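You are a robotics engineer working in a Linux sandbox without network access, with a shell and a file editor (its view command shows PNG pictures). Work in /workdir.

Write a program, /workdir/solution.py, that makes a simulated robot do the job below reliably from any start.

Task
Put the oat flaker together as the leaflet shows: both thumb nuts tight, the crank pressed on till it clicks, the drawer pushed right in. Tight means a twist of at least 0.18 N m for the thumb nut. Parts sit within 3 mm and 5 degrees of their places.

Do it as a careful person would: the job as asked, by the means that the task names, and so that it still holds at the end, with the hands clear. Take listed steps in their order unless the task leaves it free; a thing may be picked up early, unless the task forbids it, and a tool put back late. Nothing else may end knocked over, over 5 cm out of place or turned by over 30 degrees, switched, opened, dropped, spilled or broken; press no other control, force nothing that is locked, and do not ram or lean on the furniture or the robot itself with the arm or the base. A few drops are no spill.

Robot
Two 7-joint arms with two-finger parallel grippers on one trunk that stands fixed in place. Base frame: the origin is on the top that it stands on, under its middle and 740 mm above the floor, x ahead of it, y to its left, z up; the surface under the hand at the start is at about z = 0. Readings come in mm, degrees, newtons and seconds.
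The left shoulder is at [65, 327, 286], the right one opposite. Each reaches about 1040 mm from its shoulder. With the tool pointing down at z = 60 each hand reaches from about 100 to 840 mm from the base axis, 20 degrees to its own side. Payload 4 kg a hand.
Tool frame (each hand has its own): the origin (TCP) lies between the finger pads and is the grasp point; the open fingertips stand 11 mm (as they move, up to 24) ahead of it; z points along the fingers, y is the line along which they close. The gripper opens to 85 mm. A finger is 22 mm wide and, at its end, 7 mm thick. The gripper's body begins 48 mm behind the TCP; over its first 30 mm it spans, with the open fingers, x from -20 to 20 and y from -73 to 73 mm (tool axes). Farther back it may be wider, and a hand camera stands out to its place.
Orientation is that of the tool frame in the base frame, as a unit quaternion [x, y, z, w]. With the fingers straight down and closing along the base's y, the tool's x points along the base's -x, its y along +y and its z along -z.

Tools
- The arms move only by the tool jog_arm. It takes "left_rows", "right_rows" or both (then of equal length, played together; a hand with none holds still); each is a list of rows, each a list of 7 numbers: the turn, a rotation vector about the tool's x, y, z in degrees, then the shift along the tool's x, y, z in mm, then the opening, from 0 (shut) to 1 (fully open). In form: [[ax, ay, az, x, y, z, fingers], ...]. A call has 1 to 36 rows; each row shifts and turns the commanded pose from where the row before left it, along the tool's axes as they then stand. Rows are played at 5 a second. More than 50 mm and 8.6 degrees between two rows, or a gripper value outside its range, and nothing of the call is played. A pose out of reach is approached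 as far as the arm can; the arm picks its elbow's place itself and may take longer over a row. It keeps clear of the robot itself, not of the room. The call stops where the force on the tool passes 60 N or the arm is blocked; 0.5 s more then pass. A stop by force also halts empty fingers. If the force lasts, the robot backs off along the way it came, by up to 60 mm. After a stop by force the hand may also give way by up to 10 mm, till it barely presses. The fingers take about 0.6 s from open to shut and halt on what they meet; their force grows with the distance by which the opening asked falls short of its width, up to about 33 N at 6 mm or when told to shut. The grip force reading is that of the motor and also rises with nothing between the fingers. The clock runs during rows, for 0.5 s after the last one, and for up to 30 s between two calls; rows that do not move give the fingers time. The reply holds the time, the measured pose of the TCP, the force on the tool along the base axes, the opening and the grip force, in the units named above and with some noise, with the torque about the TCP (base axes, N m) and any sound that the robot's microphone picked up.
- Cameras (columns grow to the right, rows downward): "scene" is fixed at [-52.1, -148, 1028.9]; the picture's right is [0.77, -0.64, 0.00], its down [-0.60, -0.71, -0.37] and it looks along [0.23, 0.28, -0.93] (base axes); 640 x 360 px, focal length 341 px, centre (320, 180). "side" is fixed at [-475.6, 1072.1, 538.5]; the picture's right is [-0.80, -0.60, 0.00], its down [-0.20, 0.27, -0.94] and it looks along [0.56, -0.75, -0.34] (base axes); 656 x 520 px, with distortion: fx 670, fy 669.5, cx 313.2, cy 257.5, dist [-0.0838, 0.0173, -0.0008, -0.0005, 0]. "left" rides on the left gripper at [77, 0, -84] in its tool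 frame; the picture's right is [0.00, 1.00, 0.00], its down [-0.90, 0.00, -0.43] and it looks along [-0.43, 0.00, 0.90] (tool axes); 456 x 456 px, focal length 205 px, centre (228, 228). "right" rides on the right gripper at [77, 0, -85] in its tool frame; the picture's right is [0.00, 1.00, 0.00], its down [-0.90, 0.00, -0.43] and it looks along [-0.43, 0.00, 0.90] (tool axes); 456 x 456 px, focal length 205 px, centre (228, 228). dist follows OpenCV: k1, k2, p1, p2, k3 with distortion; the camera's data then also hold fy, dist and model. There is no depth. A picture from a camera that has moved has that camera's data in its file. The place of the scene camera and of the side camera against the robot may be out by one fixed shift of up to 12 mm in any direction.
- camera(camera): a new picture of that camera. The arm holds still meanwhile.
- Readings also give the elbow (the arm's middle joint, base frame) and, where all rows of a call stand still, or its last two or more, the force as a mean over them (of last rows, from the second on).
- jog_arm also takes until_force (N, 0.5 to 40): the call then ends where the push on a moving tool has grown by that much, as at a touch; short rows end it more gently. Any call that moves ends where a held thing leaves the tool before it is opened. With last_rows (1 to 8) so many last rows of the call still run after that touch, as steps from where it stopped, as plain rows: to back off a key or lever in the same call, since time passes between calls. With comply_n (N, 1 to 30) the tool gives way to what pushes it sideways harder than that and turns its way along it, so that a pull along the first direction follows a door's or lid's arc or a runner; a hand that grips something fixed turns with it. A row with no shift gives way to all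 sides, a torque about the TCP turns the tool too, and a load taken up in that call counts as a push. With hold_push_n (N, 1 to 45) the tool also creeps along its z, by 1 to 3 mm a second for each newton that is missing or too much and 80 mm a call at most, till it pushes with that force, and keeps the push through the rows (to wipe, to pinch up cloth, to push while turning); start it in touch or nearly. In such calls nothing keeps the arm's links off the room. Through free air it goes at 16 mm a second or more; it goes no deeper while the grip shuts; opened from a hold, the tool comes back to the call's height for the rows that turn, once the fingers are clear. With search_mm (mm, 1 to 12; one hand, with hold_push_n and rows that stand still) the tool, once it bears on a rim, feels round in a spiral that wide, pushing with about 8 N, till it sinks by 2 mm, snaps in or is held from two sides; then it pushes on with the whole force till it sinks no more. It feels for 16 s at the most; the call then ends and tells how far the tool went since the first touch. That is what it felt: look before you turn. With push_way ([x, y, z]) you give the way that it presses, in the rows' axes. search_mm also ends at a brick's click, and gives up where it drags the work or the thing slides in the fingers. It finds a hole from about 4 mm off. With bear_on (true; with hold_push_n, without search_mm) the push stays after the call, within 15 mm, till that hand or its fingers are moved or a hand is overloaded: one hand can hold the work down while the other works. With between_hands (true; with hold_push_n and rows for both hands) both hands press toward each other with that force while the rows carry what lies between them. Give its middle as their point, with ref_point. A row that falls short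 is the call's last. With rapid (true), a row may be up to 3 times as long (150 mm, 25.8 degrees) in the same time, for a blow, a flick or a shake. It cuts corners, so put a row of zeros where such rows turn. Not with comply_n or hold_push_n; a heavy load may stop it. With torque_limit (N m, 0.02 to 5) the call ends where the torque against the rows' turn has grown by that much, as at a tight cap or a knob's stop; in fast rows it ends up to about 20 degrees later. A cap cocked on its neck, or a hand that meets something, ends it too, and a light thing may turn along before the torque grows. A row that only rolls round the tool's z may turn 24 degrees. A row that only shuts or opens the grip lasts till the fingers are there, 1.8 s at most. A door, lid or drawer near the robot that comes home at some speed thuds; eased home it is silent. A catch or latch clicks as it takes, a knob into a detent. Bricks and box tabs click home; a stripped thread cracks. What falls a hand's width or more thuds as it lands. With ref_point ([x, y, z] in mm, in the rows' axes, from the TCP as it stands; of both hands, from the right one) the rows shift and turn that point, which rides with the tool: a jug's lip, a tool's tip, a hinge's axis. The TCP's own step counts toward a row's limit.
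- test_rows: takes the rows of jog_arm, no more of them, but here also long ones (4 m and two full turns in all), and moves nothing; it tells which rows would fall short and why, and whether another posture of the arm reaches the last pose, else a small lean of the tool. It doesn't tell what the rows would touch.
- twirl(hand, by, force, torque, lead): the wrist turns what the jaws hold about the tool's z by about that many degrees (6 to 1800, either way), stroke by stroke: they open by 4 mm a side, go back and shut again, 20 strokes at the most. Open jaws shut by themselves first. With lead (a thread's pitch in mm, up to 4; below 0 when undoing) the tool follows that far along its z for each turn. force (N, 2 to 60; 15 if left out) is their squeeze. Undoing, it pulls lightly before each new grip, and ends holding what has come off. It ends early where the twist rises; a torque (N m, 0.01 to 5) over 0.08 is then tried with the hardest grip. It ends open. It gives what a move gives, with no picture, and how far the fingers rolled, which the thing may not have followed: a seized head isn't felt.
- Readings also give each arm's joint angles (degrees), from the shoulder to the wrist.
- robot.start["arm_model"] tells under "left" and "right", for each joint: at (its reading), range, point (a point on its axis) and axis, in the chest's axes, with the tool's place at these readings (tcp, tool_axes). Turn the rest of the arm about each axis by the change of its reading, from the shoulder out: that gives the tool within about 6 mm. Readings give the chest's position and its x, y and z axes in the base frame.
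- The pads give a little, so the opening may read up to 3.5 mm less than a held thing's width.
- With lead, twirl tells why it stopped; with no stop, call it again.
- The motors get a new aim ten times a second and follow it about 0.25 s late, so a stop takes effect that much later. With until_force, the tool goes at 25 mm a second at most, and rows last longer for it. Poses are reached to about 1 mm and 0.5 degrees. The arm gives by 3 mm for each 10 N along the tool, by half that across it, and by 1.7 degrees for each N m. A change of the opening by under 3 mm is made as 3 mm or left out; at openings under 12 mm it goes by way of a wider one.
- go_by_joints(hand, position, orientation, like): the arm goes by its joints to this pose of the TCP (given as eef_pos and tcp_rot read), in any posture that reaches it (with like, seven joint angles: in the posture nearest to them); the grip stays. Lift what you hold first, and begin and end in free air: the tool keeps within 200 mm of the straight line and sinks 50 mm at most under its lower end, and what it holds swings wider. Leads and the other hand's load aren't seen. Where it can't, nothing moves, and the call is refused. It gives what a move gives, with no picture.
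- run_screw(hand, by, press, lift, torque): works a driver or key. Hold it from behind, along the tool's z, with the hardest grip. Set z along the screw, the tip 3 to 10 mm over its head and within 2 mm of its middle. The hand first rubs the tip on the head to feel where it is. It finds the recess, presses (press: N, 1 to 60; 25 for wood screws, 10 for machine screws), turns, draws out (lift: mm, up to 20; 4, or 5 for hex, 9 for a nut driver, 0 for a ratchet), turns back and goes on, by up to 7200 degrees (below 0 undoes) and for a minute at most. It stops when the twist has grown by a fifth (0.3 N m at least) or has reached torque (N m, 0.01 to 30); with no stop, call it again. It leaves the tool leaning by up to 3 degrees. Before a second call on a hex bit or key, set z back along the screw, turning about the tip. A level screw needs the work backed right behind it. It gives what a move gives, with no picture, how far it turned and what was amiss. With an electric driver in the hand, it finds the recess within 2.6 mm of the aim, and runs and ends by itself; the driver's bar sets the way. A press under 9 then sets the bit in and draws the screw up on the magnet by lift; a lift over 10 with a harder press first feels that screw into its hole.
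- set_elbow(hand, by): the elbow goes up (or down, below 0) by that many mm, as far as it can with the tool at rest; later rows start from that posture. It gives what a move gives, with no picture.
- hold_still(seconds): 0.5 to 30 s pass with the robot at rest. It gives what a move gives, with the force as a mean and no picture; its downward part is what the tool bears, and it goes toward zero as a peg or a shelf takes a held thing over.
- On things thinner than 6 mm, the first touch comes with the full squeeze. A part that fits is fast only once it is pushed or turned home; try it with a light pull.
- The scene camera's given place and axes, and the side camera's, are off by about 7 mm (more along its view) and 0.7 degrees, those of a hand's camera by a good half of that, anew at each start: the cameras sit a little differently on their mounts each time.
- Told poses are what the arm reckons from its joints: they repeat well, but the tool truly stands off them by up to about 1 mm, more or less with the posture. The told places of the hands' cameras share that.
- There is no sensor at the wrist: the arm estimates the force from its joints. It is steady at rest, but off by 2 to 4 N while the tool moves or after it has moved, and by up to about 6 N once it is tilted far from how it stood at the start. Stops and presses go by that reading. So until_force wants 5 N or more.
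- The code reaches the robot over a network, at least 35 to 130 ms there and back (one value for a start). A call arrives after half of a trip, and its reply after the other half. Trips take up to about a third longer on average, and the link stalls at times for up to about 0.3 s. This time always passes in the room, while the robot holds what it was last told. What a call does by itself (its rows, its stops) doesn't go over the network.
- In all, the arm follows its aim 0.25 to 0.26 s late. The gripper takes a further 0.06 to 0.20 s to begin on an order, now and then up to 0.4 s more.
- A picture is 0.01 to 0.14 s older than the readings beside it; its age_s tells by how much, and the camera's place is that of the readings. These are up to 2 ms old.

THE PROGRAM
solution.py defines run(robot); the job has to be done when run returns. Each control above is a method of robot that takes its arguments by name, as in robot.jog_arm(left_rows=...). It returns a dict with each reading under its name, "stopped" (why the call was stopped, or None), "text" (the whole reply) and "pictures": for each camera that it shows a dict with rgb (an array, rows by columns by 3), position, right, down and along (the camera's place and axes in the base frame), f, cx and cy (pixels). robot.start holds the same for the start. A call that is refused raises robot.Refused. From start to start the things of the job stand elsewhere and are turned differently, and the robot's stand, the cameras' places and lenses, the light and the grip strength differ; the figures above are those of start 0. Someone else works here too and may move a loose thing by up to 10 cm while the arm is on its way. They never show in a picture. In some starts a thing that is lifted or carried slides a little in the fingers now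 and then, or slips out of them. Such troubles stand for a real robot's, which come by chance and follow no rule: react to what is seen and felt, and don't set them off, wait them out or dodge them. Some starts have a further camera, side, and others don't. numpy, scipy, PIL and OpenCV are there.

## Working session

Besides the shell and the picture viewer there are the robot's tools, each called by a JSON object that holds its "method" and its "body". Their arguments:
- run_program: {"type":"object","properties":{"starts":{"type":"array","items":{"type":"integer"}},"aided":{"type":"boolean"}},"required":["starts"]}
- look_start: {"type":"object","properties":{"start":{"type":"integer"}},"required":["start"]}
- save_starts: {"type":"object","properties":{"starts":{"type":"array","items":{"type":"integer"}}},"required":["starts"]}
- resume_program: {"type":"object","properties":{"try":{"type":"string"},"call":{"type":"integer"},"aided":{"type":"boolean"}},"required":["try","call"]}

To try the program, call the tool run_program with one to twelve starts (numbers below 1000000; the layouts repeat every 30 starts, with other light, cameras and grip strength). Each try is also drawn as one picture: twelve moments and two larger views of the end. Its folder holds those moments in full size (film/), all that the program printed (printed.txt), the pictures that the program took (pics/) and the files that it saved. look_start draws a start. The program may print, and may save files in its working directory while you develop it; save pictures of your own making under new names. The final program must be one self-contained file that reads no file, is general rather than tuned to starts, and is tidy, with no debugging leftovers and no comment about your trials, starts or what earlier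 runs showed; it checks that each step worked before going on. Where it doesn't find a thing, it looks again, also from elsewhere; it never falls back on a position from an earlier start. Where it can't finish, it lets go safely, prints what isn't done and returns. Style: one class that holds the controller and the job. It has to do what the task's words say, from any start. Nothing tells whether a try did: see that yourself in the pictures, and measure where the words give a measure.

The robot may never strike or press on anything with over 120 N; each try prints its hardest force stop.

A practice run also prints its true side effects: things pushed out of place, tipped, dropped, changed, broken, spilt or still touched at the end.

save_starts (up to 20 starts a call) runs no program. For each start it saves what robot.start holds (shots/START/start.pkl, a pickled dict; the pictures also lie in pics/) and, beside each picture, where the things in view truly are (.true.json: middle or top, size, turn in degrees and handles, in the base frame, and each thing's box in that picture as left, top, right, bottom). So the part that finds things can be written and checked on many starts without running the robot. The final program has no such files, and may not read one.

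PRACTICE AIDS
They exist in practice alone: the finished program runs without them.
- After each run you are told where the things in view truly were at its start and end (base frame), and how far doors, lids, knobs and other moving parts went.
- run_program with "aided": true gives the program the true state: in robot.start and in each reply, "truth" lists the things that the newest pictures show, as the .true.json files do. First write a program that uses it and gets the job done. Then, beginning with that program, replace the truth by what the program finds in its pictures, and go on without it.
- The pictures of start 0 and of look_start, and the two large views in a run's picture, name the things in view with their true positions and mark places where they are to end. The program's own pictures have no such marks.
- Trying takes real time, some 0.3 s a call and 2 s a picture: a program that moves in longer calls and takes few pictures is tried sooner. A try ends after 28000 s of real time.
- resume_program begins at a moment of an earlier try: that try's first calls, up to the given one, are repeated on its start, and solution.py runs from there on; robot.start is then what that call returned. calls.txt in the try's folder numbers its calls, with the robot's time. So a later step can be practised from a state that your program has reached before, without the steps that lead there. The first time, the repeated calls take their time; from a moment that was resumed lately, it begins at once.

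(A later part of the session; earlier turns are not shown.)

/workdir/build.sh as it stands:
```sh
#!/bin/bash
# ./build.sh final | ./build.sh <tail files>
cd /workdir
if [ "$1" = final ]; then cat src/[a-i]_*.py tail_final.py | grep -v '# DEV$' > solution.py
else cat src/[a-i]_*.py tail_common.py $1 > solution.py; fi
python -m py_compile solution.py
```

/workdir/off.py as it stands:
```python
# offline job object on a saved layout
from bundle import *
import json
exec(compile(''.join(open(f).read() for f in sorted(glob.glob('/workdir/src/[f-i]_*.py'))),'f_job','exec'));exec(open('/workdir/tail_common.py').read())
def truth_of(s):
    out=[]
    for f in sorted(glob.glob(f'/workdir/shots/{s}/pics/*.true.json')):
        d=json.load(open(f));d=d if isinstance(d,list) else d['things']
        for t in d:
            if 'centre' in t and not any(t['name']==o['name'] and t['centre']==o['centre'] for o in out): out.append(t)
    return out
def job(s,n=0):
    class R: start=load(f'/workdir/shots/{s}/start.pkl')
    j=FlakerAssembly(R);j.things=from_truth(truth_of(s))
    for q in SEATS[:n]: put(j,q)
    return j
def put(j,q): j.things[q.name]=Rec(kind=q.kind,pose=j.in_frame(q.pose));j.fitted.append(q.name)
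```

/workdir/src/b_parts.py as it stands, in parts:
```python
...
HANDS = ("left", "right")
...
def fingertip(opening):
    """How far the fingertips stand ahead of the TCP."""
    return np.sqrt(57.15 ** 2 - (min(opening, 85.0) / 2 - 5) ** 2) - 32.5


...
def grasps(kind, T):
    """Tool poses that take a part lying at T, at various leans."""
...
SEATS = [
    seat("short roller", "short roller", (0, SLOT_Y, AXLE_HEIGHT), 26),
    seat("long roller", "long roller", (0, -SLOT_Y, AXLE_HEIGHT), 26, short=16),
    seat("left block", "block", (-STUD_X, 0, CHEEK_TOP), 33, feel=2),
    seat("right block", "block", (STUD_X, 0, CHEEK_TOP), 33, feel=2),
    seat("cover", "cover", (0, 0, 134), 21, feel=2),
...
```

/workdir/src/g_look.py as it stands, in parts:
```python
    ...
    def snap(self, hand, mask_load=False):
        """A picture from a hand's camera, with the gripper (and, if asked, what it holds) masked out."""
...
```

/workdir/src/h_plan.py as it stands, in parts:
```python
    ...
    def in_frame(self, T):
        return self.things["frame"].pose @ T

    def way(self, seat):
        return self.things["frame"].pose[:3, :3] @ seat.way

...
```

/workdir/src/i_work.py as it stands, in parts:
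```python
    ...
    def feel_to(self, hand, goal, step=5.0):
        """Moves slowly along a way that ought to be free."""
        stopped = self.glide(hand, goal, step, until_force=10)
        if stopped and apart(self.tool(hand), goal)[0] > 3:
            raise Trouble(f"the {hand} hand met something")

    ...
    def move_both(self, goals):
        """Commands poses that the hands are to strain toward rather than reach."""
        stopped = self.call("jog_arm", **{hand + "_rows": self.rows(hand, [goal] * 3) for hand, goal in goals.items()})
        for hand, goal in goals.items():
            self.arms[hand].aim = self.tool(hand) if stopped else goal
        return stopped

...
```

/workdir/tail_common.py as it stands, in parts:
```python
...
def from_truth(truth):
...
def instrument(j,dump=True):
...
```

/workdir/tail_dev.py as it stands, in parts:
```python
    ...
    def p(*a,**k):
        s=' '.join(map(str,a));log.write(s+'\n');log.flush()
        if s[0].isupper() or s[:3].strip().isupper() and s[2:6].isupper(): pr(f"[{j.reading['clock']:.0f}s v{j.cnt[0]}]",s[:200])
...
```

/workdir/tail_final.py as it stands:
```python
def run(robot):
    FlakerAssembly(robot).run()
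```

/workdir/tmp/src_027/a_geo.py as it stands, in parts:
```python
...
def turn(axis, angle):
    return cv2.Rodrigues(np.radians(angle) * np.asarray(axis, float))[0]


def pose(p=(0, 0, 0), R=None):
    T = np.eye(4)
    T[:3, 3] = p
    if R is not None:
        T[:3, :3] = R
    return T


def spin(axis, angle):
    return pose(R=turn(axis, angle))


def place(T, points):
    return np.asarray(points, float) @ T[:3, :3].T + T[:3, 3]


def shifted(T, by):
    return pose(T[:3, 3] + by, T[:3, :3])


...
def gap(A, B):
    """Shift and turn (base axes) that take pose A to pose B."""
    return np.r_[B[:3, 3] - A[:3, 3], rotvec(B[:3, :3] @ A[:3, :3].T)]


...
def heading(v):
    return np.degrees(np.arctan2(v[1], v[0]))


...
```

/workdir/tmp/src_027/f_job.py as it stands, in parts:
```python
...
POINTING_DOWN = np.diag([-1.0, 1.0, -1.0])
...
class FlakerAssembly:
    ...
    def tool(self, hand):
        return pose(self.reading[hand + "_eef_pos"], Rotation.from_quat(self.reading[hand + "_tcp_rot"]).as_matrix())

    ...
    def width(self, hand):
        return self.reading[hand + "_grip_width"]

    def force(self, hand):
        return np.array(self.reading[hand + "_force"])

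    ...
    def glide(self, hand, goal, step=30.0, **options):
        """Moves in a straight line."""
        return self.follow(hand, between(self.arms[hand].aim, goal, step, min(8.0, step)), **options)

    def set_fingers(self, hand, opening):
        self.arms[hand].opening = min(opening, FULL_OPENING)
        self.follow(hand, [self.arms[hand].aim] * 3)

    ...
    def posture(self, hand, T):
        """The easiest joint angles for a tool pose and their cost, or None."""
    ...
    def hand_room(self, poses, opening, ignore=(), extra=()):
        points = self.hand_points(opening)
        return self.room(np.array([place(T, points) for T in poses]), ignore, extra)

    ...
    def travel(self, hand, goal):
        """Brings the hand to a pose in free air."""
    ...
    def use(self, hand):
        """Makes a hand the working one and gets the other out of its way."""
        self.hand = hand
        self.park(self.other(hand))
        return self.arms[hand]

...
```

View /workdir/tmp/top.png

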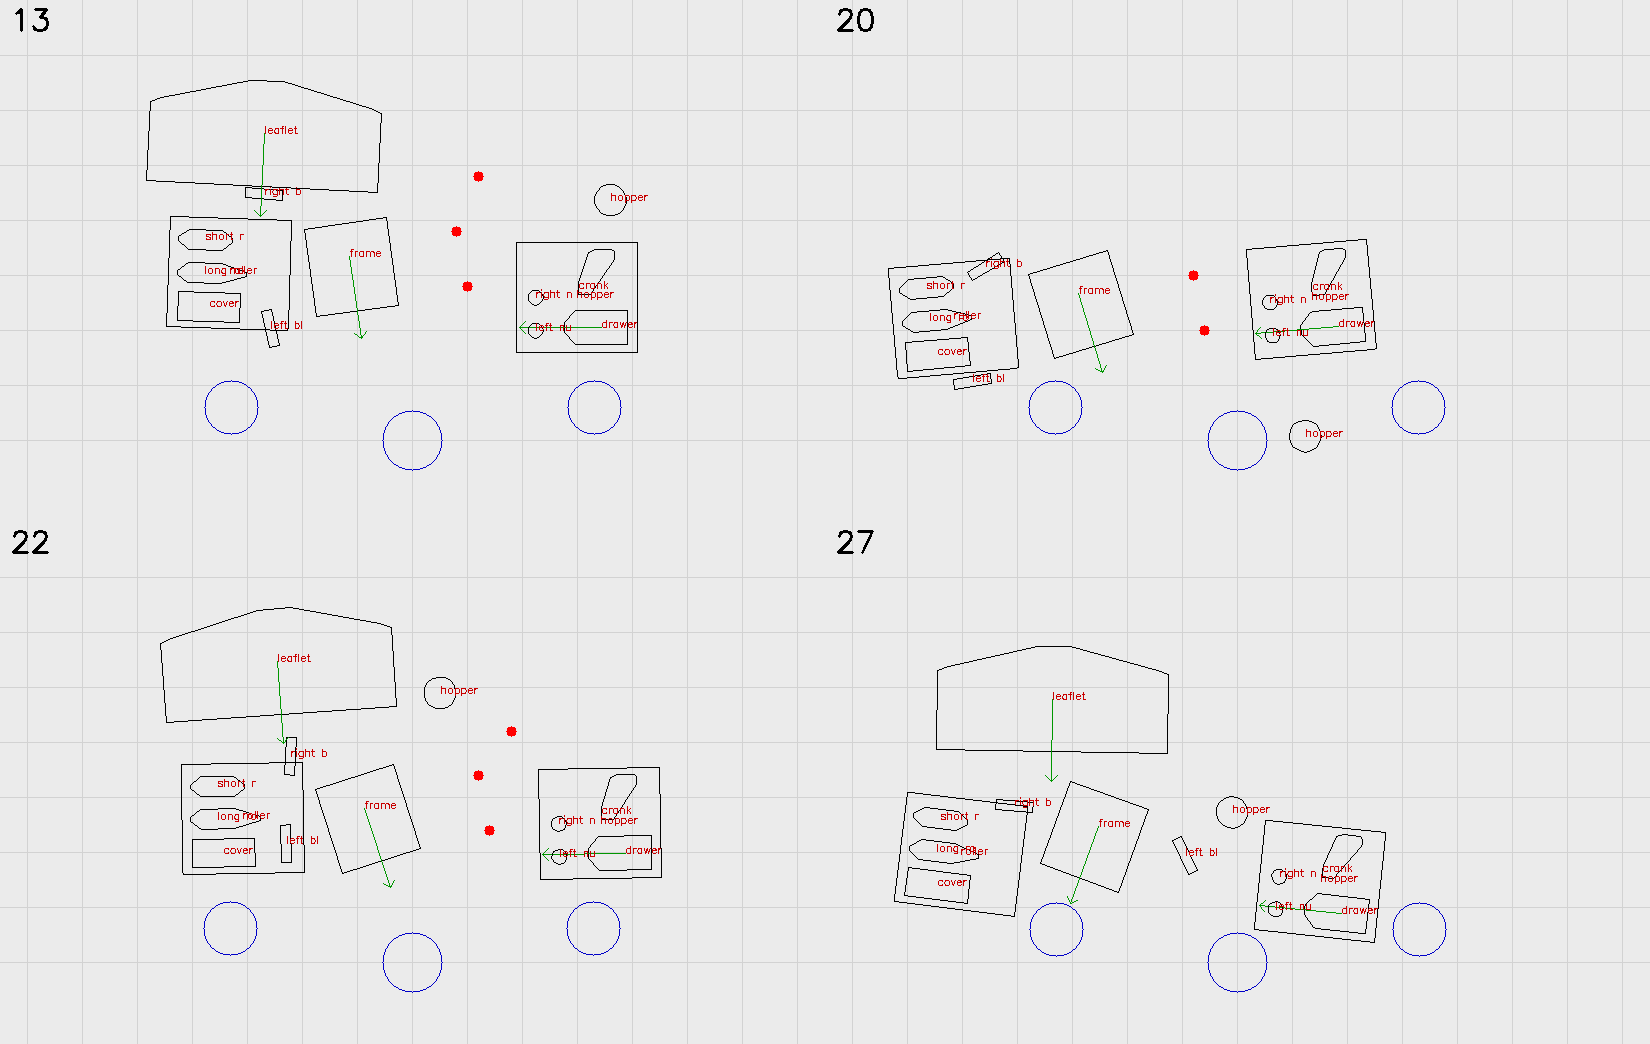

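```bash
cd /workdir && cat > t11.py <<'E'
from off import *
for s in (20,22,27,1,23,28):
    j=job(s,9);q=SEATS[9];F=j.things['frame'].pose
    print(s,'frame',F[:2,3].round(),round(heading(F[:3,0])))
    goal=j.in_frame(q.pose@pose(2*Z))
    for g in grasps('drawer',goal):
        if abs(g.lean)>46: continue
        row=[]
        for h in HANDS:
            row.append(' '.join(('%.1f'%p.cost if p else '-') for p in [j.posture(h,shifted(g.tool,-d*j.way(q))) for d in (52,80,96,110)]))
        room=[round(float(j.hand_room([shifted(g.tool,-d*j.way(q))],67,('drawer',))),0) for d in (52,60,80,96,110)]
        if any('.' in r for r in row): print('  lean',g.lean,'toolz.y %.2f'%(g.tool[:3,2]@F[:3,1]),'camera.y %.1f'%(g.tool[:3,0]@F[:3,1]),row,room)
E
python t11.py
```

```text
20 frame [266. 290.] -73
  lean 0 toolz.y 0.00 camera.y 1.0 ['- - - -', '0.0 1.4 3.7 -'] [-11.0, -11.0, -7.0, -3.0, -13.0]
  lean -10 toolz.y -0.17 camera.y 1.0 ['- - - -', '0.0 0.4 2.0 4.1'] [-17.0, -14.0, -11.0, -13.0, -4.0]
  lean 10 toolz.y 0.17 camera.y 1.0 ['- - - -', '3.3 - - -'] [-15.0, -11.0, -2.0, -13.0, -19.0]
  lean -20 toolz.y -0.34 camera.y 0.9 ['- - - -', '0.3 0.0 0.9 2.6'] [-14.0, -16.0, -13.0, -15.0, -14.0]
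  lean -30 toolz.y -0.50 camera.y 0.9 ['0.8 2.1 - -', '2.7 0.9 0.6 1.5'] [-10.0, -15.0, -14.0, -14.0, -11.0]
  lean -36 toolz.y -0.59 camera.y 0.8 ['0.1 0.9 1.7 -', '6.7 2.6 1.4 1.7'] [-14.0, -13.0, -14.0, -14.0, -11.0]
  lean -45 toolz.y -0.71 camera.y 0.7 ['0.0 0.0 0.3 1.1', '- - 5.5 3.8'] [-17.0, -17.0, -16.0, -11.0, -15.0]
  lean 10 toolz.y -0.17 camera.y -1.0 ['- - - -', '1.7 - - -'] [-12.0, -10.0, 5.0, 2.0, -4.0]
  lean 20 toolz.y -0.34 camera.y -0.9 ['- - - -', '0.4 2.8 - -'] [-9.0, -9.0, -9.0, -6.0, 1.0]
  lean 30 toolz.y -0.50 camera.y -0.9 ['1.5 3.3 - -', '2.7 1.4 2.7 -'] [-10.0, -15.0, -14.0, -10.0, -8.0]
  lean 36 toolz.y -0.59 camera.y -0.8 ['1.0 1.7 3.3 -', '6.7 2.6 2.3 3.5'] [-12.0, -11.0, -11.0, -10.0, -13.0]
  lean 45 toolz.y -0.71 camera.y -0.7 ['1.1 1.1 1.3 2.3', '- - 5.5 4.1'] [-17.0, -17.0, -16.0, -14.0, -9.0]
22 frame [279.  87.] -72
  lean 0 toolz.y 0.00 camera.y 1.0 ['0.0 0.1 0.1 0.1', '0.0 0.0 0.0 0.0'] [-11.0, -11.0, -7.0, 2.0, 9.0]
  lean -10 toolz.y -0.17 camera.y 1.0 ['0.0 0.0 0.1 0.1', '0.0 0.0 0.0 0.0'] [-17.0, -14.0, -11.0, -13.0, -1.0]
  lean 10 toolz.y 0.17 camera.y 1.0 ['0.1 0.1 0.1 0.4', '0.0 0.0 0.0 0.4'] [-15.0, -11.0, 6.0, 14.0, 25.0]
  lean -20 toolz.y -0.34 camera.y 0.9 ['0.1 0.1 0.1 0.1', '0.0 0.0 0.0 0.0'] [-14.0, -16.0, -13.0, -15.0, -14.0]
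  lean 20 toolz.y 0.34 camera.y 0.9 ['0.2 0.2 2.3 -', '0.2 0.2 2.3 -'] [-2.0, 5.0, 19.0, 25.0, 25.0]
  lean -30 toolz.y -0.50 camera.y 0.9 ['0.1 0.1 0.1 0.2', '0.0 0.0 0.0 0.0'] [-10.0, -15.0, -14.0, -14.0, -11.0]
  lean 30 toolz.y 0.50 camera.y 0.9 ['0.5 - - -', '0.6 - - -'] [11.0, 19.0, 25.0, 25.0, 25.0]
  lean -36 toolz.y -0.59 camera.y 0.8 ['0.1 0.1 0.2 0.2', '0.0 0.0 0.0 0.0'] [-14.0, -13.0, -14.0, -14.0, -11.0]
  lean -45 toolz.y -0.71 camera.y 0.7 ['0.1 0.1 0.2 0.2', '0.0 0.1 0.1 0.1'] [-17.0, -17.0, -16.0, -11.0, -15.0]
  lean 0 toolz.y 0.00 camera.y -1.0 ['0.0 0.4 3.8 -', '0.0 0.4 3.7 -'] [9.0, 16.0, 25.0, 25.0, 25.0]
  lean -10 toolz.y 0.17 camera.y -1.0 ['0.1 - - -', '0.0 - - -'] [25.0, 25.0, 25.0, 25.0, 25.0]
  lean 10 toolz.y -0.17 camera.y -1.0 ['0.0 0.0 0.1 2.0', '0.1 0.1 0.1 2.0'] [-12.0, -10.0, 5.0, 20.0, 25.0]
  lean -20 toolz.y 0.34 camera.y -0.9 ['1.4 - - -', '1.3 - - -'] [25.0, 25.0, 25.0, 25.0, 25.0]
  lean 20 toolz.y -0.34 camera.y -0.9 ['0.2 0.1 0.1 0.1', '0.3 0.3 0.2 0.2'] [-9.0, -9.0, -9.0, -6.0, 5.0]
  lean 30 toolz.y -0.50 camera.y -0.9 ['0.4 0.4 0.4 0.4', '0.5 0.4 0.4 0.4'] [-10.0, -15.0, -14.0, -10.0, -8.0]
  lean 36 toolz.y -0.59 camera.y -0.8 ['0.6 0.6 0.6 0.6', '0.6 0.6 0.6 0.5'] [-12.0, -11.0, -11.0, -10.0, -13.0]
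  lean 45 toolz.y -0.71 camera.y -0.7 ['0.8 0.8 0.8 0.9', '0.8 0.7 0.7 0.7'] [-17.0, -17.0, -16.0, -14.0, -9.0]
27 frame [247. 253.] -110
  lean 0 toolz.y 0.00 camera.y 1.0 ['- - - -', '2.6 - - -'] [-11.0, -11.0, -9.0, -25.0, -39.0]
  lean -10 toolz.y -0.17 camera.y 1.0 ['- - - -', '0.5 - - -'] [-17.0, -14.0, -11.0, -13.0, -12.0]
  lean -20 toolz.y -0.34 camera.y 0.9 ['- - - -', '0.0 - - -'] [-14.0, -16.0, -13.0, -15.0, -14.0]
  lean -30 toolz.y -0.50 camera.y 0.9 ['0.8 - - -', '0.1 2.1 - -'] [-10.0, -15.0, -14.0, -14.0, -11.0]
  lean -36 toolz.y -0.59 camera.y 0.8 ['0.1 2.0 - -', '0.1 1.2 - -'] [-14.0, -13.0, -14.0, -14.0, -11.0]
  lean -45 toolz.y -0.71 camera.y 0.7 ['0.0 0.3 3.8 -', '0.2 0.5 3.8 -'] [-17.0, -17.0, -16.0, -11.0, -15.0]
  lean 30 toolz.y -0.50 camera.y -0.9 ['2.6 - - -', '0.8 - - -'] [-10.0, -15.0, -14.0, -21.0, -35.0]
  lean 36 toolz.y -0.59 camera.y -0.8 ['1.3 - - -', '0.1 - - -'] [-12.0, -11.0, -11.0, -10.0, -22.0]
  lean 45 toolz.y -0.71 camera.y -0.7 ['1.4 2.0 - -', '0.2 0.9 - -'] [-17.0, -17.0, -16.0, -14.0, -9.0]
1 frame [283.  26.] -101
  lean 0 toolz.y 0.00 camera.y 1.0 ['0.0 0.0 0.1 0.2', '0.0 0.0 0.0 0.0'] [-11.0, -11.0, -7.0, 2.0, 9.0]
  lean -10 toolz.y -0.17 camera.y 1.0 ['0.0 0.0 0.0 0.0', '0.0 0.0 0.0 0.0'] [-17.0, -14.0, -11.0, -13.0, -1.0]
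  lean 10 toolz.y 0.17 camera.y 1.0 ['0.3 0.6 0.8 1.0', '0.0 0.0 0.0 0.0'] [-15.0, -11.0, 6.0, 14.0, 25.0]
  lean -20 toolz.y -0.34 camera.y 0.9 ['0.0 0.0 0.0 0.0', '0.1 0.1 0.1 0.1'] [-14.0, -16.0, -13.0, -15.0, -14.0]
  lean 20 toolz.y 0.34 camera.y 0.9 ['1.4 1.7 2.2 3.8', '0.1 0.1 0.5 2.0'] [-2.0, 5.0, 19.0, 25.0, 25.0]
  lean -30 toolz.y -0.50 camera.y 0.9 ['0.0 0.0 0.0 0.1', '0.1 0.1 0.1 0.1'] [-10.0, -15.0, -14.0, -14.0, -11.0]
  lean 30 toolz.y 0.50 camera.y 0.9 ['2.5 4.9 - -', '0.2 2.4 - -'] [11.0, 19.0, 25.0, 25.0, 25.0]
  lean -36 toolz.y -0.59 camera.y 0.8 ['0.0 0.0 0.1 0.1', '0.1 0.1 0.1 0.1'] [-14.0, -13.0, -14.0, -14.0, -11.0]
  lean 36 toolz.y 0.59 camera.y 0.8 ['3.6 - - -', '1.2 - - -'] [23.0, 25.0, 25.0, 25.0, 25.0]
  lean -45 toolz.y -0.71 camera.y 0.7 ['0.0 0.1 0.1 0.1', '0.1 0.1 0.1 0.2'] [-17.0, -17.0, -16.0, -11.0, -15.0]
  lean 0 toolz.y 0.00 camera.y -1.0 ['0.0 0.0 1.4 4.3', '0.0 0.0 1.3 4.1'] [9.0, 16.0, 25.0, 25.0, 25.0]
  lean -10 toolz.y 0.17 camera.y -1.0 ['0.3 2.3 - -', '0.0 1.7 - -'] [25.0, 25.0, 25.0, 25.0, 25.0]
  lean 10 toolz.y -0.17 camera.y -1.0 ['0.1 0.1 0.1 0.6', '0.0 0.0 0.0 0.6'] [-12.0, -10.0, 5.0, 20.0, 25.0]
  lean -20 toolz.y 0.34 camera.y -0.9 ['1.6 - - -', '0.3 - - -'] [25.0, 25.0, 25.0, 25.0, 25.0]
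  lean 20 toolz.y -0.34 camera.y -0.9 ['0.3 0.3 0.3 0.3', '0.1 0.1 0.1 0.1'] [-9.0, -9.0, -9.0, -6.0, 5.0]
  lean -30 toolz.y 0.50 camera.y -0.9 ['4.1 - - -', '1.8 - - -'] [25.0, 25.0, 25.0, 25.0, 25.0]
  lean 30 toolz.y -0.50 camera.y -0.9 ['0.6 0.6 0.5 0.5', '0.3 0.2 0.2 0.2'] [-10.0, -15.0, -14.0, -10.0, -8.0]
  lean -36 toolz.y 0.59 camera.y -0.8 ['5.4 - - -', '2.9 - - -'] [25.0, 25.0, 25.0, 25.0, 25.0]
  lean 36 toolz.y -0.59 camera.y -0.8 ['0.7 0.7 0.7 0.6', '0.3 0.3 0.3 0.3'] [-12.0, -11.0, -11.0, -10.0, -13.0]
  lean 45 toolz.y -0.71 camera.y -0.7 ['0.9 0.9 0.9 0.9', '0.6 0.6 0.6 0.6'] [-17.0, -17.0, -16.0, -14.0, -9.0]
23 frame [272.  56.] -98
  lean 0 toolz.y 0.00 camera.y 1.0 ['0.2 0.5 0.8 1.0', '0.0 0.0 0.0 0.0'] [-11.0, -11.0, -7.0, 2.0, 9.0]
  lean -10 toolz.y -0.17 camera.y 1.0 ['0.0 0.0 0.1 0.2', '0.0 0.0 0.0 0.0'] [-17.0, -14.0, -11.0, -13.0, -1.0]
  lean 10 toolz.y 0.17 camera.y 1.0 ['1.1 1.6 1.9 2.1', '0.0 0.0 0.0 0.0'] [-15.0, -11.0, 6.0, 14.0, 25.0]
  lean -20 toolz.y -0.34 camera.y 0.9 ['0.0 0.0 0.0 0.1', '0.1 0.1 0.1 0.1'] [-14.0, -16.0, -13.0, -15.0, -14.0]
  lean 20 toolz.y 0.34 camera.y 0.9 ['2.6 - - -', '0.1 0.1 0.3 1.5'] [-2.0, 5.0, 19.0, 25.0, 25.0]
  lean -30 toolz.y -0.50 camera.y 0.9 ['0.0 0.0 0.1 0.1', '0.1 0.1 0.1 0.1'] [-10.0, -15.0, -14.0, -14.0, -11.0]
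  lean 30 toolz.y 0.50 camera.y 0.9 ['- - - -', '0.2 1.6 3.7 -'] [11.0, 19.0, 25.0, 25.0, 25.0]
  lean -36 toolz.y -0.59 camera.y 0.8 ['0.0 0.1 0.1 0.1', '0.1 0.1 0.1 0.1'] [-14.0, -13.0, -14.0, -14.0, -11.0]
  lean 36 toolz.y 0.59 camera.y 0.8 ['- - - -', '0.9 4.5 - -'] [23.0, 25.0, 25.0, 25.0, 25.0]
  lean -45 toolz.y -0.71 camera.y 0.7 ['0.0 0.1 0.1 0.1', '0.1 0.1 0.1 0.2'] [-17.0, -17.0, -16.0, -11.0, -15.0]
  lean 0 toolz.y 0.00 camera.y -1.0 ['0.2 0.5 1.8 4.1', '0.0 0.0 1.0 3.0'] [9.0, 16.0, 25.0, 25.0, 25.0]
  lean -10 toolz.y 0.17 camera.y -1.0 ['1.1 2.9 5.7 -', '0.0 1.3 3.9 -'] [25.0, 25.0, 25.0, 25.0, 25.0]
  lean 10 toolz.y -0.17 camera.y -1.0 ['0.1 0.1 0.1 0.7', '0.0 0.0 0.0 0.4'] [-12.0, -10.0, 5.0, 20.0, 25.0]
  lean -20 toolz.y 0.34 camera.y -0.9 ['2.8 - - -', '0.3 3.8 - -'] [25.0, 25.0, 25.0, 25.0, 25.0]
  lean 20 toolz.y -0.34 camera.y -0.9 ['0.3 0.3 0.3 0.3', '0.1 0.1 0.1 0.1'] [-9.0, -9.0, -9.0, -6.0, 5.0]
  lean -30 toolz.y 0.50 camera.y -0.9 ['- - - -', '1.4 - - -'] [25.0, 25.0, 25.0, 25.0, 25.0]
  lean 30 toolz.y -0.50 camera.y -0.9 ['0.6 0.6 0.5 0.5', '0.2 0.2 0.2 0.2'] [-10.0, -15.0, -14.0, -10.0, -8.0]
  lean -36 toolz.y 0.59 camera.y -0.8 ['- - - -', '2.2 - - -'] [25.0, 25.0, 25.0, 25.0, 25.0]
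  lean 36 toolz.y -0.59 camera.y -0.8 ['0.7 0.7 0.7 0.6', '0.3 0.3 0.3 0.3'] [-12.0, -11.0, -11.0, -10.0, -13.0]
  lean 45 toolz.y -0.71 camera.y -0.7 ['0.9 0.9 0.9 0.9', '0.5 0.5 0.5 0.5'] [-17.0, -17.0, -16.0, -14.0, -9.0]
28 frame [331.  61.] -103
  lean 0 toolz.y 0.00 camera.y 1.0 ['0.0 0.1 0.4 0.7', '0.0 0.0 0.0 0.0'] [-11.0, -11.0, -7.0, 2.0, 9.0]
  lean -10 toolz.y -0.17 camera.y 1.0 ['0.0 0.0 0.0 0.0', '0.0 0.0 0.0 0.0'] [-17.0, -14.0, -11.0, -13.0, -1.0]
  lean 10 toolz.y 0.17 camera.y 1.0 ['0.8 1.6 2.1 -', '0.0 0.0 0.0 0.0'] [-15.0, -11.0, 6.0, 14.0, 25.0]
  lean -20 toolz.y -0.34 camera.y 0.9 ['0.0 0.0 0.0 0.0', '0.0 0.1 0.1 0.1'] [-14.0, -16.0, -13.0, -15.0, -14.0]
  lean 20 toolz.y 0.34 camera.y 0.9 ['- - - -', '0.1 0.1 0.1 0.1'] [-2.0, 5.0, 19.0, 25.0, 25.0]
  lean -30 toolz.y -0.50 camera.y 0.9 ['0.0 0.0 0.0 0.0', '0.1 0.1 0.1 0.1'] [-10.0, -15.0, -14.0, -14.0, -11.0]
  lean 30 toolz.y 0.50 camera.y 0.9 ['- - - -', '0.2 0.1 0.1 0.1'] [11.0, 19.0, 25.0, 25.0, 25.0]
  lean -36 toolz.y -0.59 camera.y 0.8 ['0.0 0.0 0.0 0.0', '0.1 0.1 0.1 0.1'] [-14.0, -13.0, -14.0, -14.0, -11.0]
  lean 36 toolz.y 0.59 camera.y 0.8 ['- - - -', '0.3 0.3 0.3 0.3'] [23.0, 25.0, 25.0, 25.0, 25.0]
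  lean -45 toolz.y -0.71 camera.y 0.7 ['0.0 0.0 0.0 0.0', '0.1 0.1 0.1 0.1'] [-17.0, -17.0, -16.0, -11.0, -15.0]
  lean 45 toolz.y 0.71 camera.y 0.7 ['- - - -', '0.5 0.6 0.6 0.9'] [25.0, 25.0, 25.0, 25.0, 25.0]
  lean 0 toolz.y 0.00 camera.y -1.0 ['0.1 0.2 0.5 0.7', '0.0 0.0 0.0 0.0'] [9.0, 16.0, 25.0, 25.0, 25.0]
  lean -10 toolz.y 0.17 camera.y -1.0 ['0.8 1.6 2.1 -', '0.0 0.0 0.0 0.0'] [25.0, 25.0, 25.0, 25.0, 25.0]
  lean 10 toolz.y -0.17 camera.y -1.0 ['0.3 0.3 0.2 0.2', '0.0 0.0 0.0 0.0'] [-12.0, -10.0, 5.0, 20.0, 25.0]
  lean -20 toolz.y 0.34 camera.y -0.9 ['- - - -', '0.1 0.1 0.1 0.1'] [25.0, 25.0, 25.0, 25.0, 25.0]
  lean 20 toolz.y -0.34 camera.y -0.9 ['0.5 0.5 0.4 0.4', '0.1 0.1 0.1 0.1'] [-9.0, -9.0, -9.0, -6.0, 5.0]
  lean -30 toolz.y 0.50 camera.y -0.9 ['- - - -', '0.2 0.1 0.1 0.1'] [25.0, 25.0, 25.0, 25.0, 25.0]
  lean 30 toolz.y -0.50 camera.y -0.9 ['0.8 0.7 0.7 0.7', '0.1 0.1 0.1 0.1'] [-10.0, -15.0, -14.0, -10.0, -8.0]
  lean -36 toolz.y 0.59 camera.y -0.8 ['- - - -', '0.2 0.2 0.2 0.2'] [25.0, 25.0, 25.0, 25.0, 25.0]
  lean 36 toolz.y -0.59 camera.y -0.8 ['0.9 0.9 0.8 0.8', '0.3 0.3 0.3 0.3'] [-12.0, -11.0, -11.0, -10.0, -13.0]
  lean -45 toolz.y 0.71 camera.y -0.7 ['- - - -', '0.2 0.2 0.2 0.2'] [25.0, 25.0, 25.0, 25.0, 25.0]
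  lean 45 toolz.y -0.71 camera.y -0.7 ['1.1 1.1 1.1 1.1', '0.4 0.4 0.4 0.4'] [-17.0, -17.0, -16.0, -14.0, -9.0]
```

```bash
cd /workdir && python - <<'E'
import cv2,numpy as np
ims=[cv2.imread(f'shots/{s}/pics/000_scene.png') for s in (27,20,22,13,1,5)]
ims=[cv2.resize(i,(640,360)) for i in ims]
cv2.imwrite('tmp/a.png',np.vstack([np.hstack(ims[i:i+2]) for i in (0,2,4)]))
E
cat tmp/quick.py tmp/real.py tmp/nonuts.py
```

```text
def _prep(self):
    self.things=from_truth(self.robot.start['truth'])
    for n,t in list(self.things.items()):
        t.score=0.65;self.usual_scores[t.kind]=0.6
        if t.kind=='board': self.things[BOARDS[n[0]=='h']]=self.things.pop(n)
    for h in HANDS: self.calibrate(h)
FlakerAssembly.prepare=_prep
_complete=FlakerAssembly.complete
def _c(self,seat):
    if seat.name in REAL: return _complete(self,seat)
    if seat.name in self.things: self.things['spare '+seat.name]=self.things[seat.name]
    self.things[seat.name]=Rec(kind=seat.kind,pose=self.in_frame(seat.pose),score=0.7);self.fitted.append(seat.name)
FlakerAssembly.complete=_c
REAL=("long roller","right block","crank")
_fp=FlakerAssembly.fit_part
def _f(self,seat):
    if self.setbacks>1: raise SystemExit
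    return _fp(self,seat)
FlakerAssembly.fit_part=_f
_complete=FlakerAssembly.complete
FlakerAssembly.complete=lambda self,seat: None if seat.kind=='nut' else _complete(self,seat)
```

View /workdir/tmp/a.png

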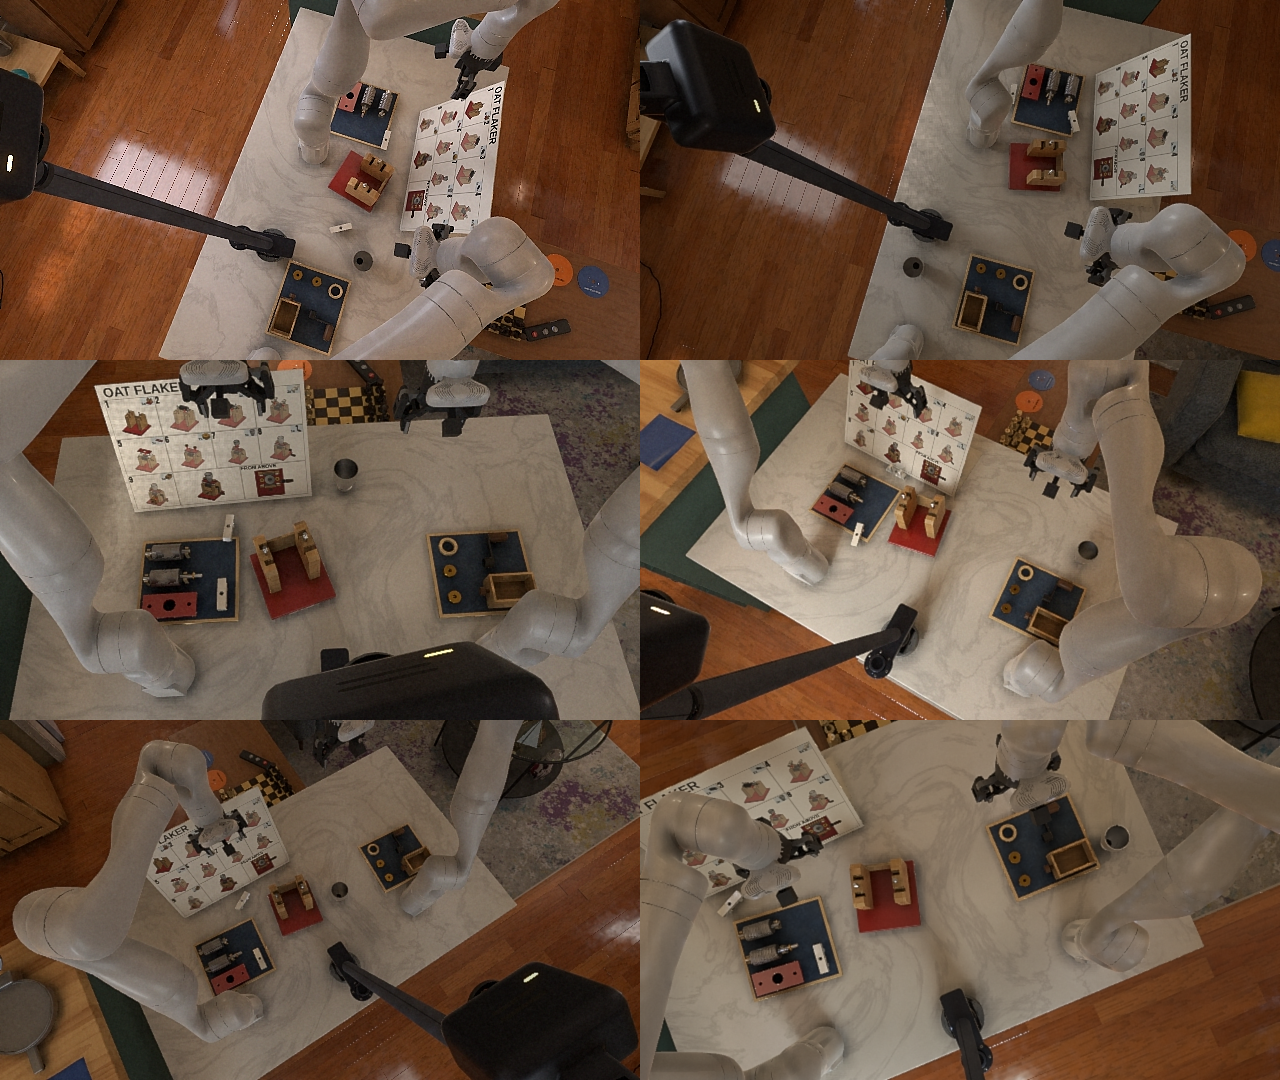

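```bash
cd /workdir && cat > tmp/tail_shift.py <<'E'
def run(robot):
    j=FlakerAssembly(robot);instrument(j);j.things=from_truth(robot.start['truth']);F=j.things['frame'].pose
    far=F[1,3]<270
    j.use('right')
    best=None
    for s in (1,-1):
        T=F@pose((45,0,92+fingertip(24)),turn(Z,90*s)@POINTING_DOWN);p=j.posture('right',T);r=j.hand_room([T],44)
        print(s,p and p.cost,r)
        if p and r>2 and (best is None or p.cost<best[0]): best=p.cost,T
    T=best[1];j.set_fingers('right',44);j.travel('right',shifted(T,70*Z));j.feel_to('right',T);j.set_fingers('right',0)
    print('w',j.width('right'),j.force('right'))
    for h in (3,6,9,12):
        j.move_both({'right':shifted(T,h*Z)});print(h,j.force('right'),gap(T,j.tool('right')),j.width('right'),j.reading['right_ft_torque'])
    def tr():
        j.snap('right');print([(t['centre'],t['yaw'],t['tilt']) for t in j.last['truth'] if t['name']=='oat flaker frame'])
    tr()
    G=shifted(F@spin(Z,35 if far else 22),(25,-50,0) if far else (15,-35,0))
    goal=shifted(G@inv(F)@T,12*Z)
    print(j.glide('right',goal,3));print(j.force('right'),gap(goal,j.tool('right')),j.width('right'));tr()
    j.glide('right',shifted(goal,-12*Z),2);j.set_fingers('right',44);j.glide('right',shifted(goal,80*Z),10);tr()
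    print('want',place(G,(0,-20,78)),heading(G[:3,0]))
E
./build.sh tmp/tail_shift.py
```

```text
(no output)
```

{"method": "run_program", "body": {"starts": [27,20], "aided": true}}

```text
start 27: the program ran to its end; ended at 34 s after 18 calls; force stops 0; side effects: none; picture: runs/030_start27/film.png
truly, at the start (base frame, mm): oat flaker frame middle [228.0, 260.0, 78.0], turned -110.0 degrees; short roller middle [260.0, 540.0, 28.0], turned -7.0 degrees; long roller middle [199.0, 533.0, 28.0], turned -7.0 degrees; bearing block middle [194.0, 95.0, 15.0], turned 115.0 degrees; bearing block middle [284.0, 406.0, 23.0], turned 175.0 degrees; roller cover middle [139.0, 545.0, 21.0], turned -97.0 degrees; oat hopper middle [272.0, 10.0, 39.0], turned 7.0 degrees; oat drawer middle [89.0, -179.0, 31.0], turned 174.0 degrees; thumb nut middle [96.0, -69.0, 17.0], turned -96.0 degrees; thumb nut middle [155.0, -76.0, 17.0], turned -96.0 degrees; flaker crank middle [189.0, -193.0, 19.0], turned -102.0 degrees; oat flaker leaflet middle [478.0, 336.0, 133.0], turned -91.0 degrees; roller board middle [196.0, 503.0, 16.0], turned -97.0 degrees; hopper board middle [147.0, -150.0, 9.0], turned -96.0 degrees
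truly, at the end (base frame, mm): oat flaker frame middle [250.0, 199.0, 78.0], turned -75.0 degrees; short roller middle [260.0, 540.0, 28.0], turned -7.0 degrees; long roller middle [199.0, 533.0, 28.0], turned -7.0 degrees; bearing block middle [194.0, 95.0, 15.0], turned 115.0 degrees; bearing block middle [284.0, 406.0, 23.0], turned 175.0 degrees; roller cover middle [139.0, 545.0, 21.0], turned -97.0 degrees; oat hopper middle [272.0, 10.0, 39.0], turned 7.0 degrees; oat drawer middle [89.0, -179.0, 31.0], turned 174.0 degrees; thumb nut middle [96.0, -69.0, 17.0], turned -96.0 degrees; thumb nut middle [155.0, -76.0, 17.0], turned -96.0 degrees; flaker crank middle [189.0, -193.0, 19.0], turned -102.0 degrees; oat flaker leaflet middle [478.0, 336.0, 133.0], turned -91.0 degrees; hopper board middle [147.0, -150.0, 9.0], turned -96.0 degrees; roller board middle [196.0, 503.0, 16.0], turned -97.0 degrees
1 0.0 8.188171
-1 0.0 8.188171
w 24.0 [-2.9 -1.8 -0.3]
3 [-1.5  2.4 -6.2] [-0.    0.13  0.08  0.    0.   -0.04] 24.0 [-0.31, -0.2, -0.15]
6 [ -0.9   3.5 -13.9] [ 0.1   0.03  0.18 -0.11  0.02 -0.04] 24.0 [0.21, -0.36, -0.15]
9 [ -0.6   2.7 -16.4] [-0.6  -0.57  1.28 -0.21  0.15 -0.04] 24.0 [-0.1, -0.2, -0.22]
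12 [ -0.2   1.4 -18.8] [-0.7  -0.37  3.08 -0.66  0.23 -0.04] 24.0 [-0.1, -0.01, -0.23]
[([227.0, 259.0, 80.0], -110.0, 1)]
None
[ -1.8   4.  -14.6] [-0.64  1.61 -5.52  0.34  0.04 -0.41] 24.0
[([250.0, 199.0, 78.0], -75.0, 0)]
[([250.0, 199.0, 78.0], -75.0, 0)]
want [252.48 197.98  78.  ] -75.0

start 20: the program ran to its end; ended at 31 s after 18 calls; force stops 0; side effects: none; picture: runs/030_start20/film.png
truly, at the start (base frame, mm): oat flaker frame middle [247.0, 284.0, 78.0], turned -73.0 degrees; short roller middle [276.0, 566.0, 28.0], turned 5.0 degrees; long roller middle [218.0, 546.0, 28.0], turned 5.0 degrees; bearing block middle [106.0, 482.0, 15.0], turned -171.0 degrees; bearing block middle [315.0, 458.0, 23.0], turned 32.0 degrees; roller cover middle [156.0, 545.0, 21.0], turned -85.0 degrees; oat hopper middle [7.0, -123.0, 39.0], turned -157.0 degrees; oat drawer middle [205.0, -173.0, 31.0], turned -175.0 degrees; thumb nut middle [190.0, -64.0, 17.0], turned -85.0 degrees; thumb nut middle [250.0, -59.0, 17.0], turned -85.0 degrees; flaker crank middle [305.0, -168.0, 19.0], turned -91.0 degrees; arepa press middle [255.0, 1066.0, 180.0], turned -85.0 degrees; dish cloth middle [18.0, 1017.0, 162.0], its own corners [[-65.0, 1079.0, 161.0], [-64.0, 1076.0, 163.0], [87.0, 1089.0, 162.0], [86.0, 1090.0, 161.0]], 52% lying open; arepa press lid middle [424.0, 1080.0, 330.0], turned to 110.0 degrees (shut 0.0, open 110.0); roller board middle [221.0, 516.0, 16.0], turned -85.0 degrees; hopper board middle [256.0, -134.0, 9.0], turned -85.0 degrees
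truly, at the end (base frame, mm): oat flaker frame middle [264.0, 243.0, 78.0], turned -52.0 degrees; short roller middle [276.0, 566.0, 28.0], turned 5.0 degrees; long roller middle [218.0, 546.0, 28.0], turned 5.0 degrees; bearing block middle [106.0, 482.0, 15.0], turned -171.0 degrees; bearing block middle [315.0, 458.0, 23.0], turned 32.0 degrees; roller cover middle [156.0, 545.0, 21.0], turned -85.0 degrees; oat hopper middle [7.0, -123.0, 39.0], turned -157.0 degrees; oat drawer middle [205.0, -173.0, 31.0], turned -175.0 degrees; thumb nut middle [190.0, -64.0, 17.0], turned -85.0 degrees; thumb nut middle [250.0, -59.0, 17.0], turned -85.0 degrees; flaker crank middle [305.0, -168.0, 19.0], turned -91.0 degrees; oat flaker leaflet middle [483.0, 468.0, 133.0], turned -76.0 degrees; roller board middle [221.0, 516.0, 16.0], turned -85.0 degrees; hopper board middle [256.0, -134.0, 9.0], turned -85.0 degrees
truly, parts that move: arepa press lid turns from 0 (shut) to 110 (open) degrees: 110 at the start, 110 to 110 on the way, 110 at the end
1 0.0 8.188171
-1 0.0 8.188171
w 24.1 [1.  0.7 2.2]
3 [ 1.6  3.  -4.5] [ 0.02 -0.31 -0.62 -0.15  0.21  0.02] 24.1 [-0.49, 0.12, -0.03]
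6 [  2.   5. -11.] [-0.08 -0.41 -0.52 -0.15  0.21  0.02] 24.1 [-0.38, 0.02, 0.08]
9 [  1.9   3.8 -14.5] [-0.48 -0.51 -0.12 -0.37  0.18 -0.2 ] 24.1 [-0.22, 0.07, -0.04]
12 [  0.8   3.2 -17.3] [-0.88 -1.21  1.98 -0.71  0.13 -0.09] 24.1 [-0.37, 0.07, -0.24]
[([246.0, 282.0, 80.0], -73.0, 1)]
None
[  0.    5.8 -12.3] [-1.15  1.62 -4.92  0.39  0.26 -0.93] 24.5
[([264.0, 244.0, 78.0], -53.0, 0)]
[([264.0, 243.0, 78.0], -52.0, 0)]
want [265.58 242.26  78.  ] -51.0
```

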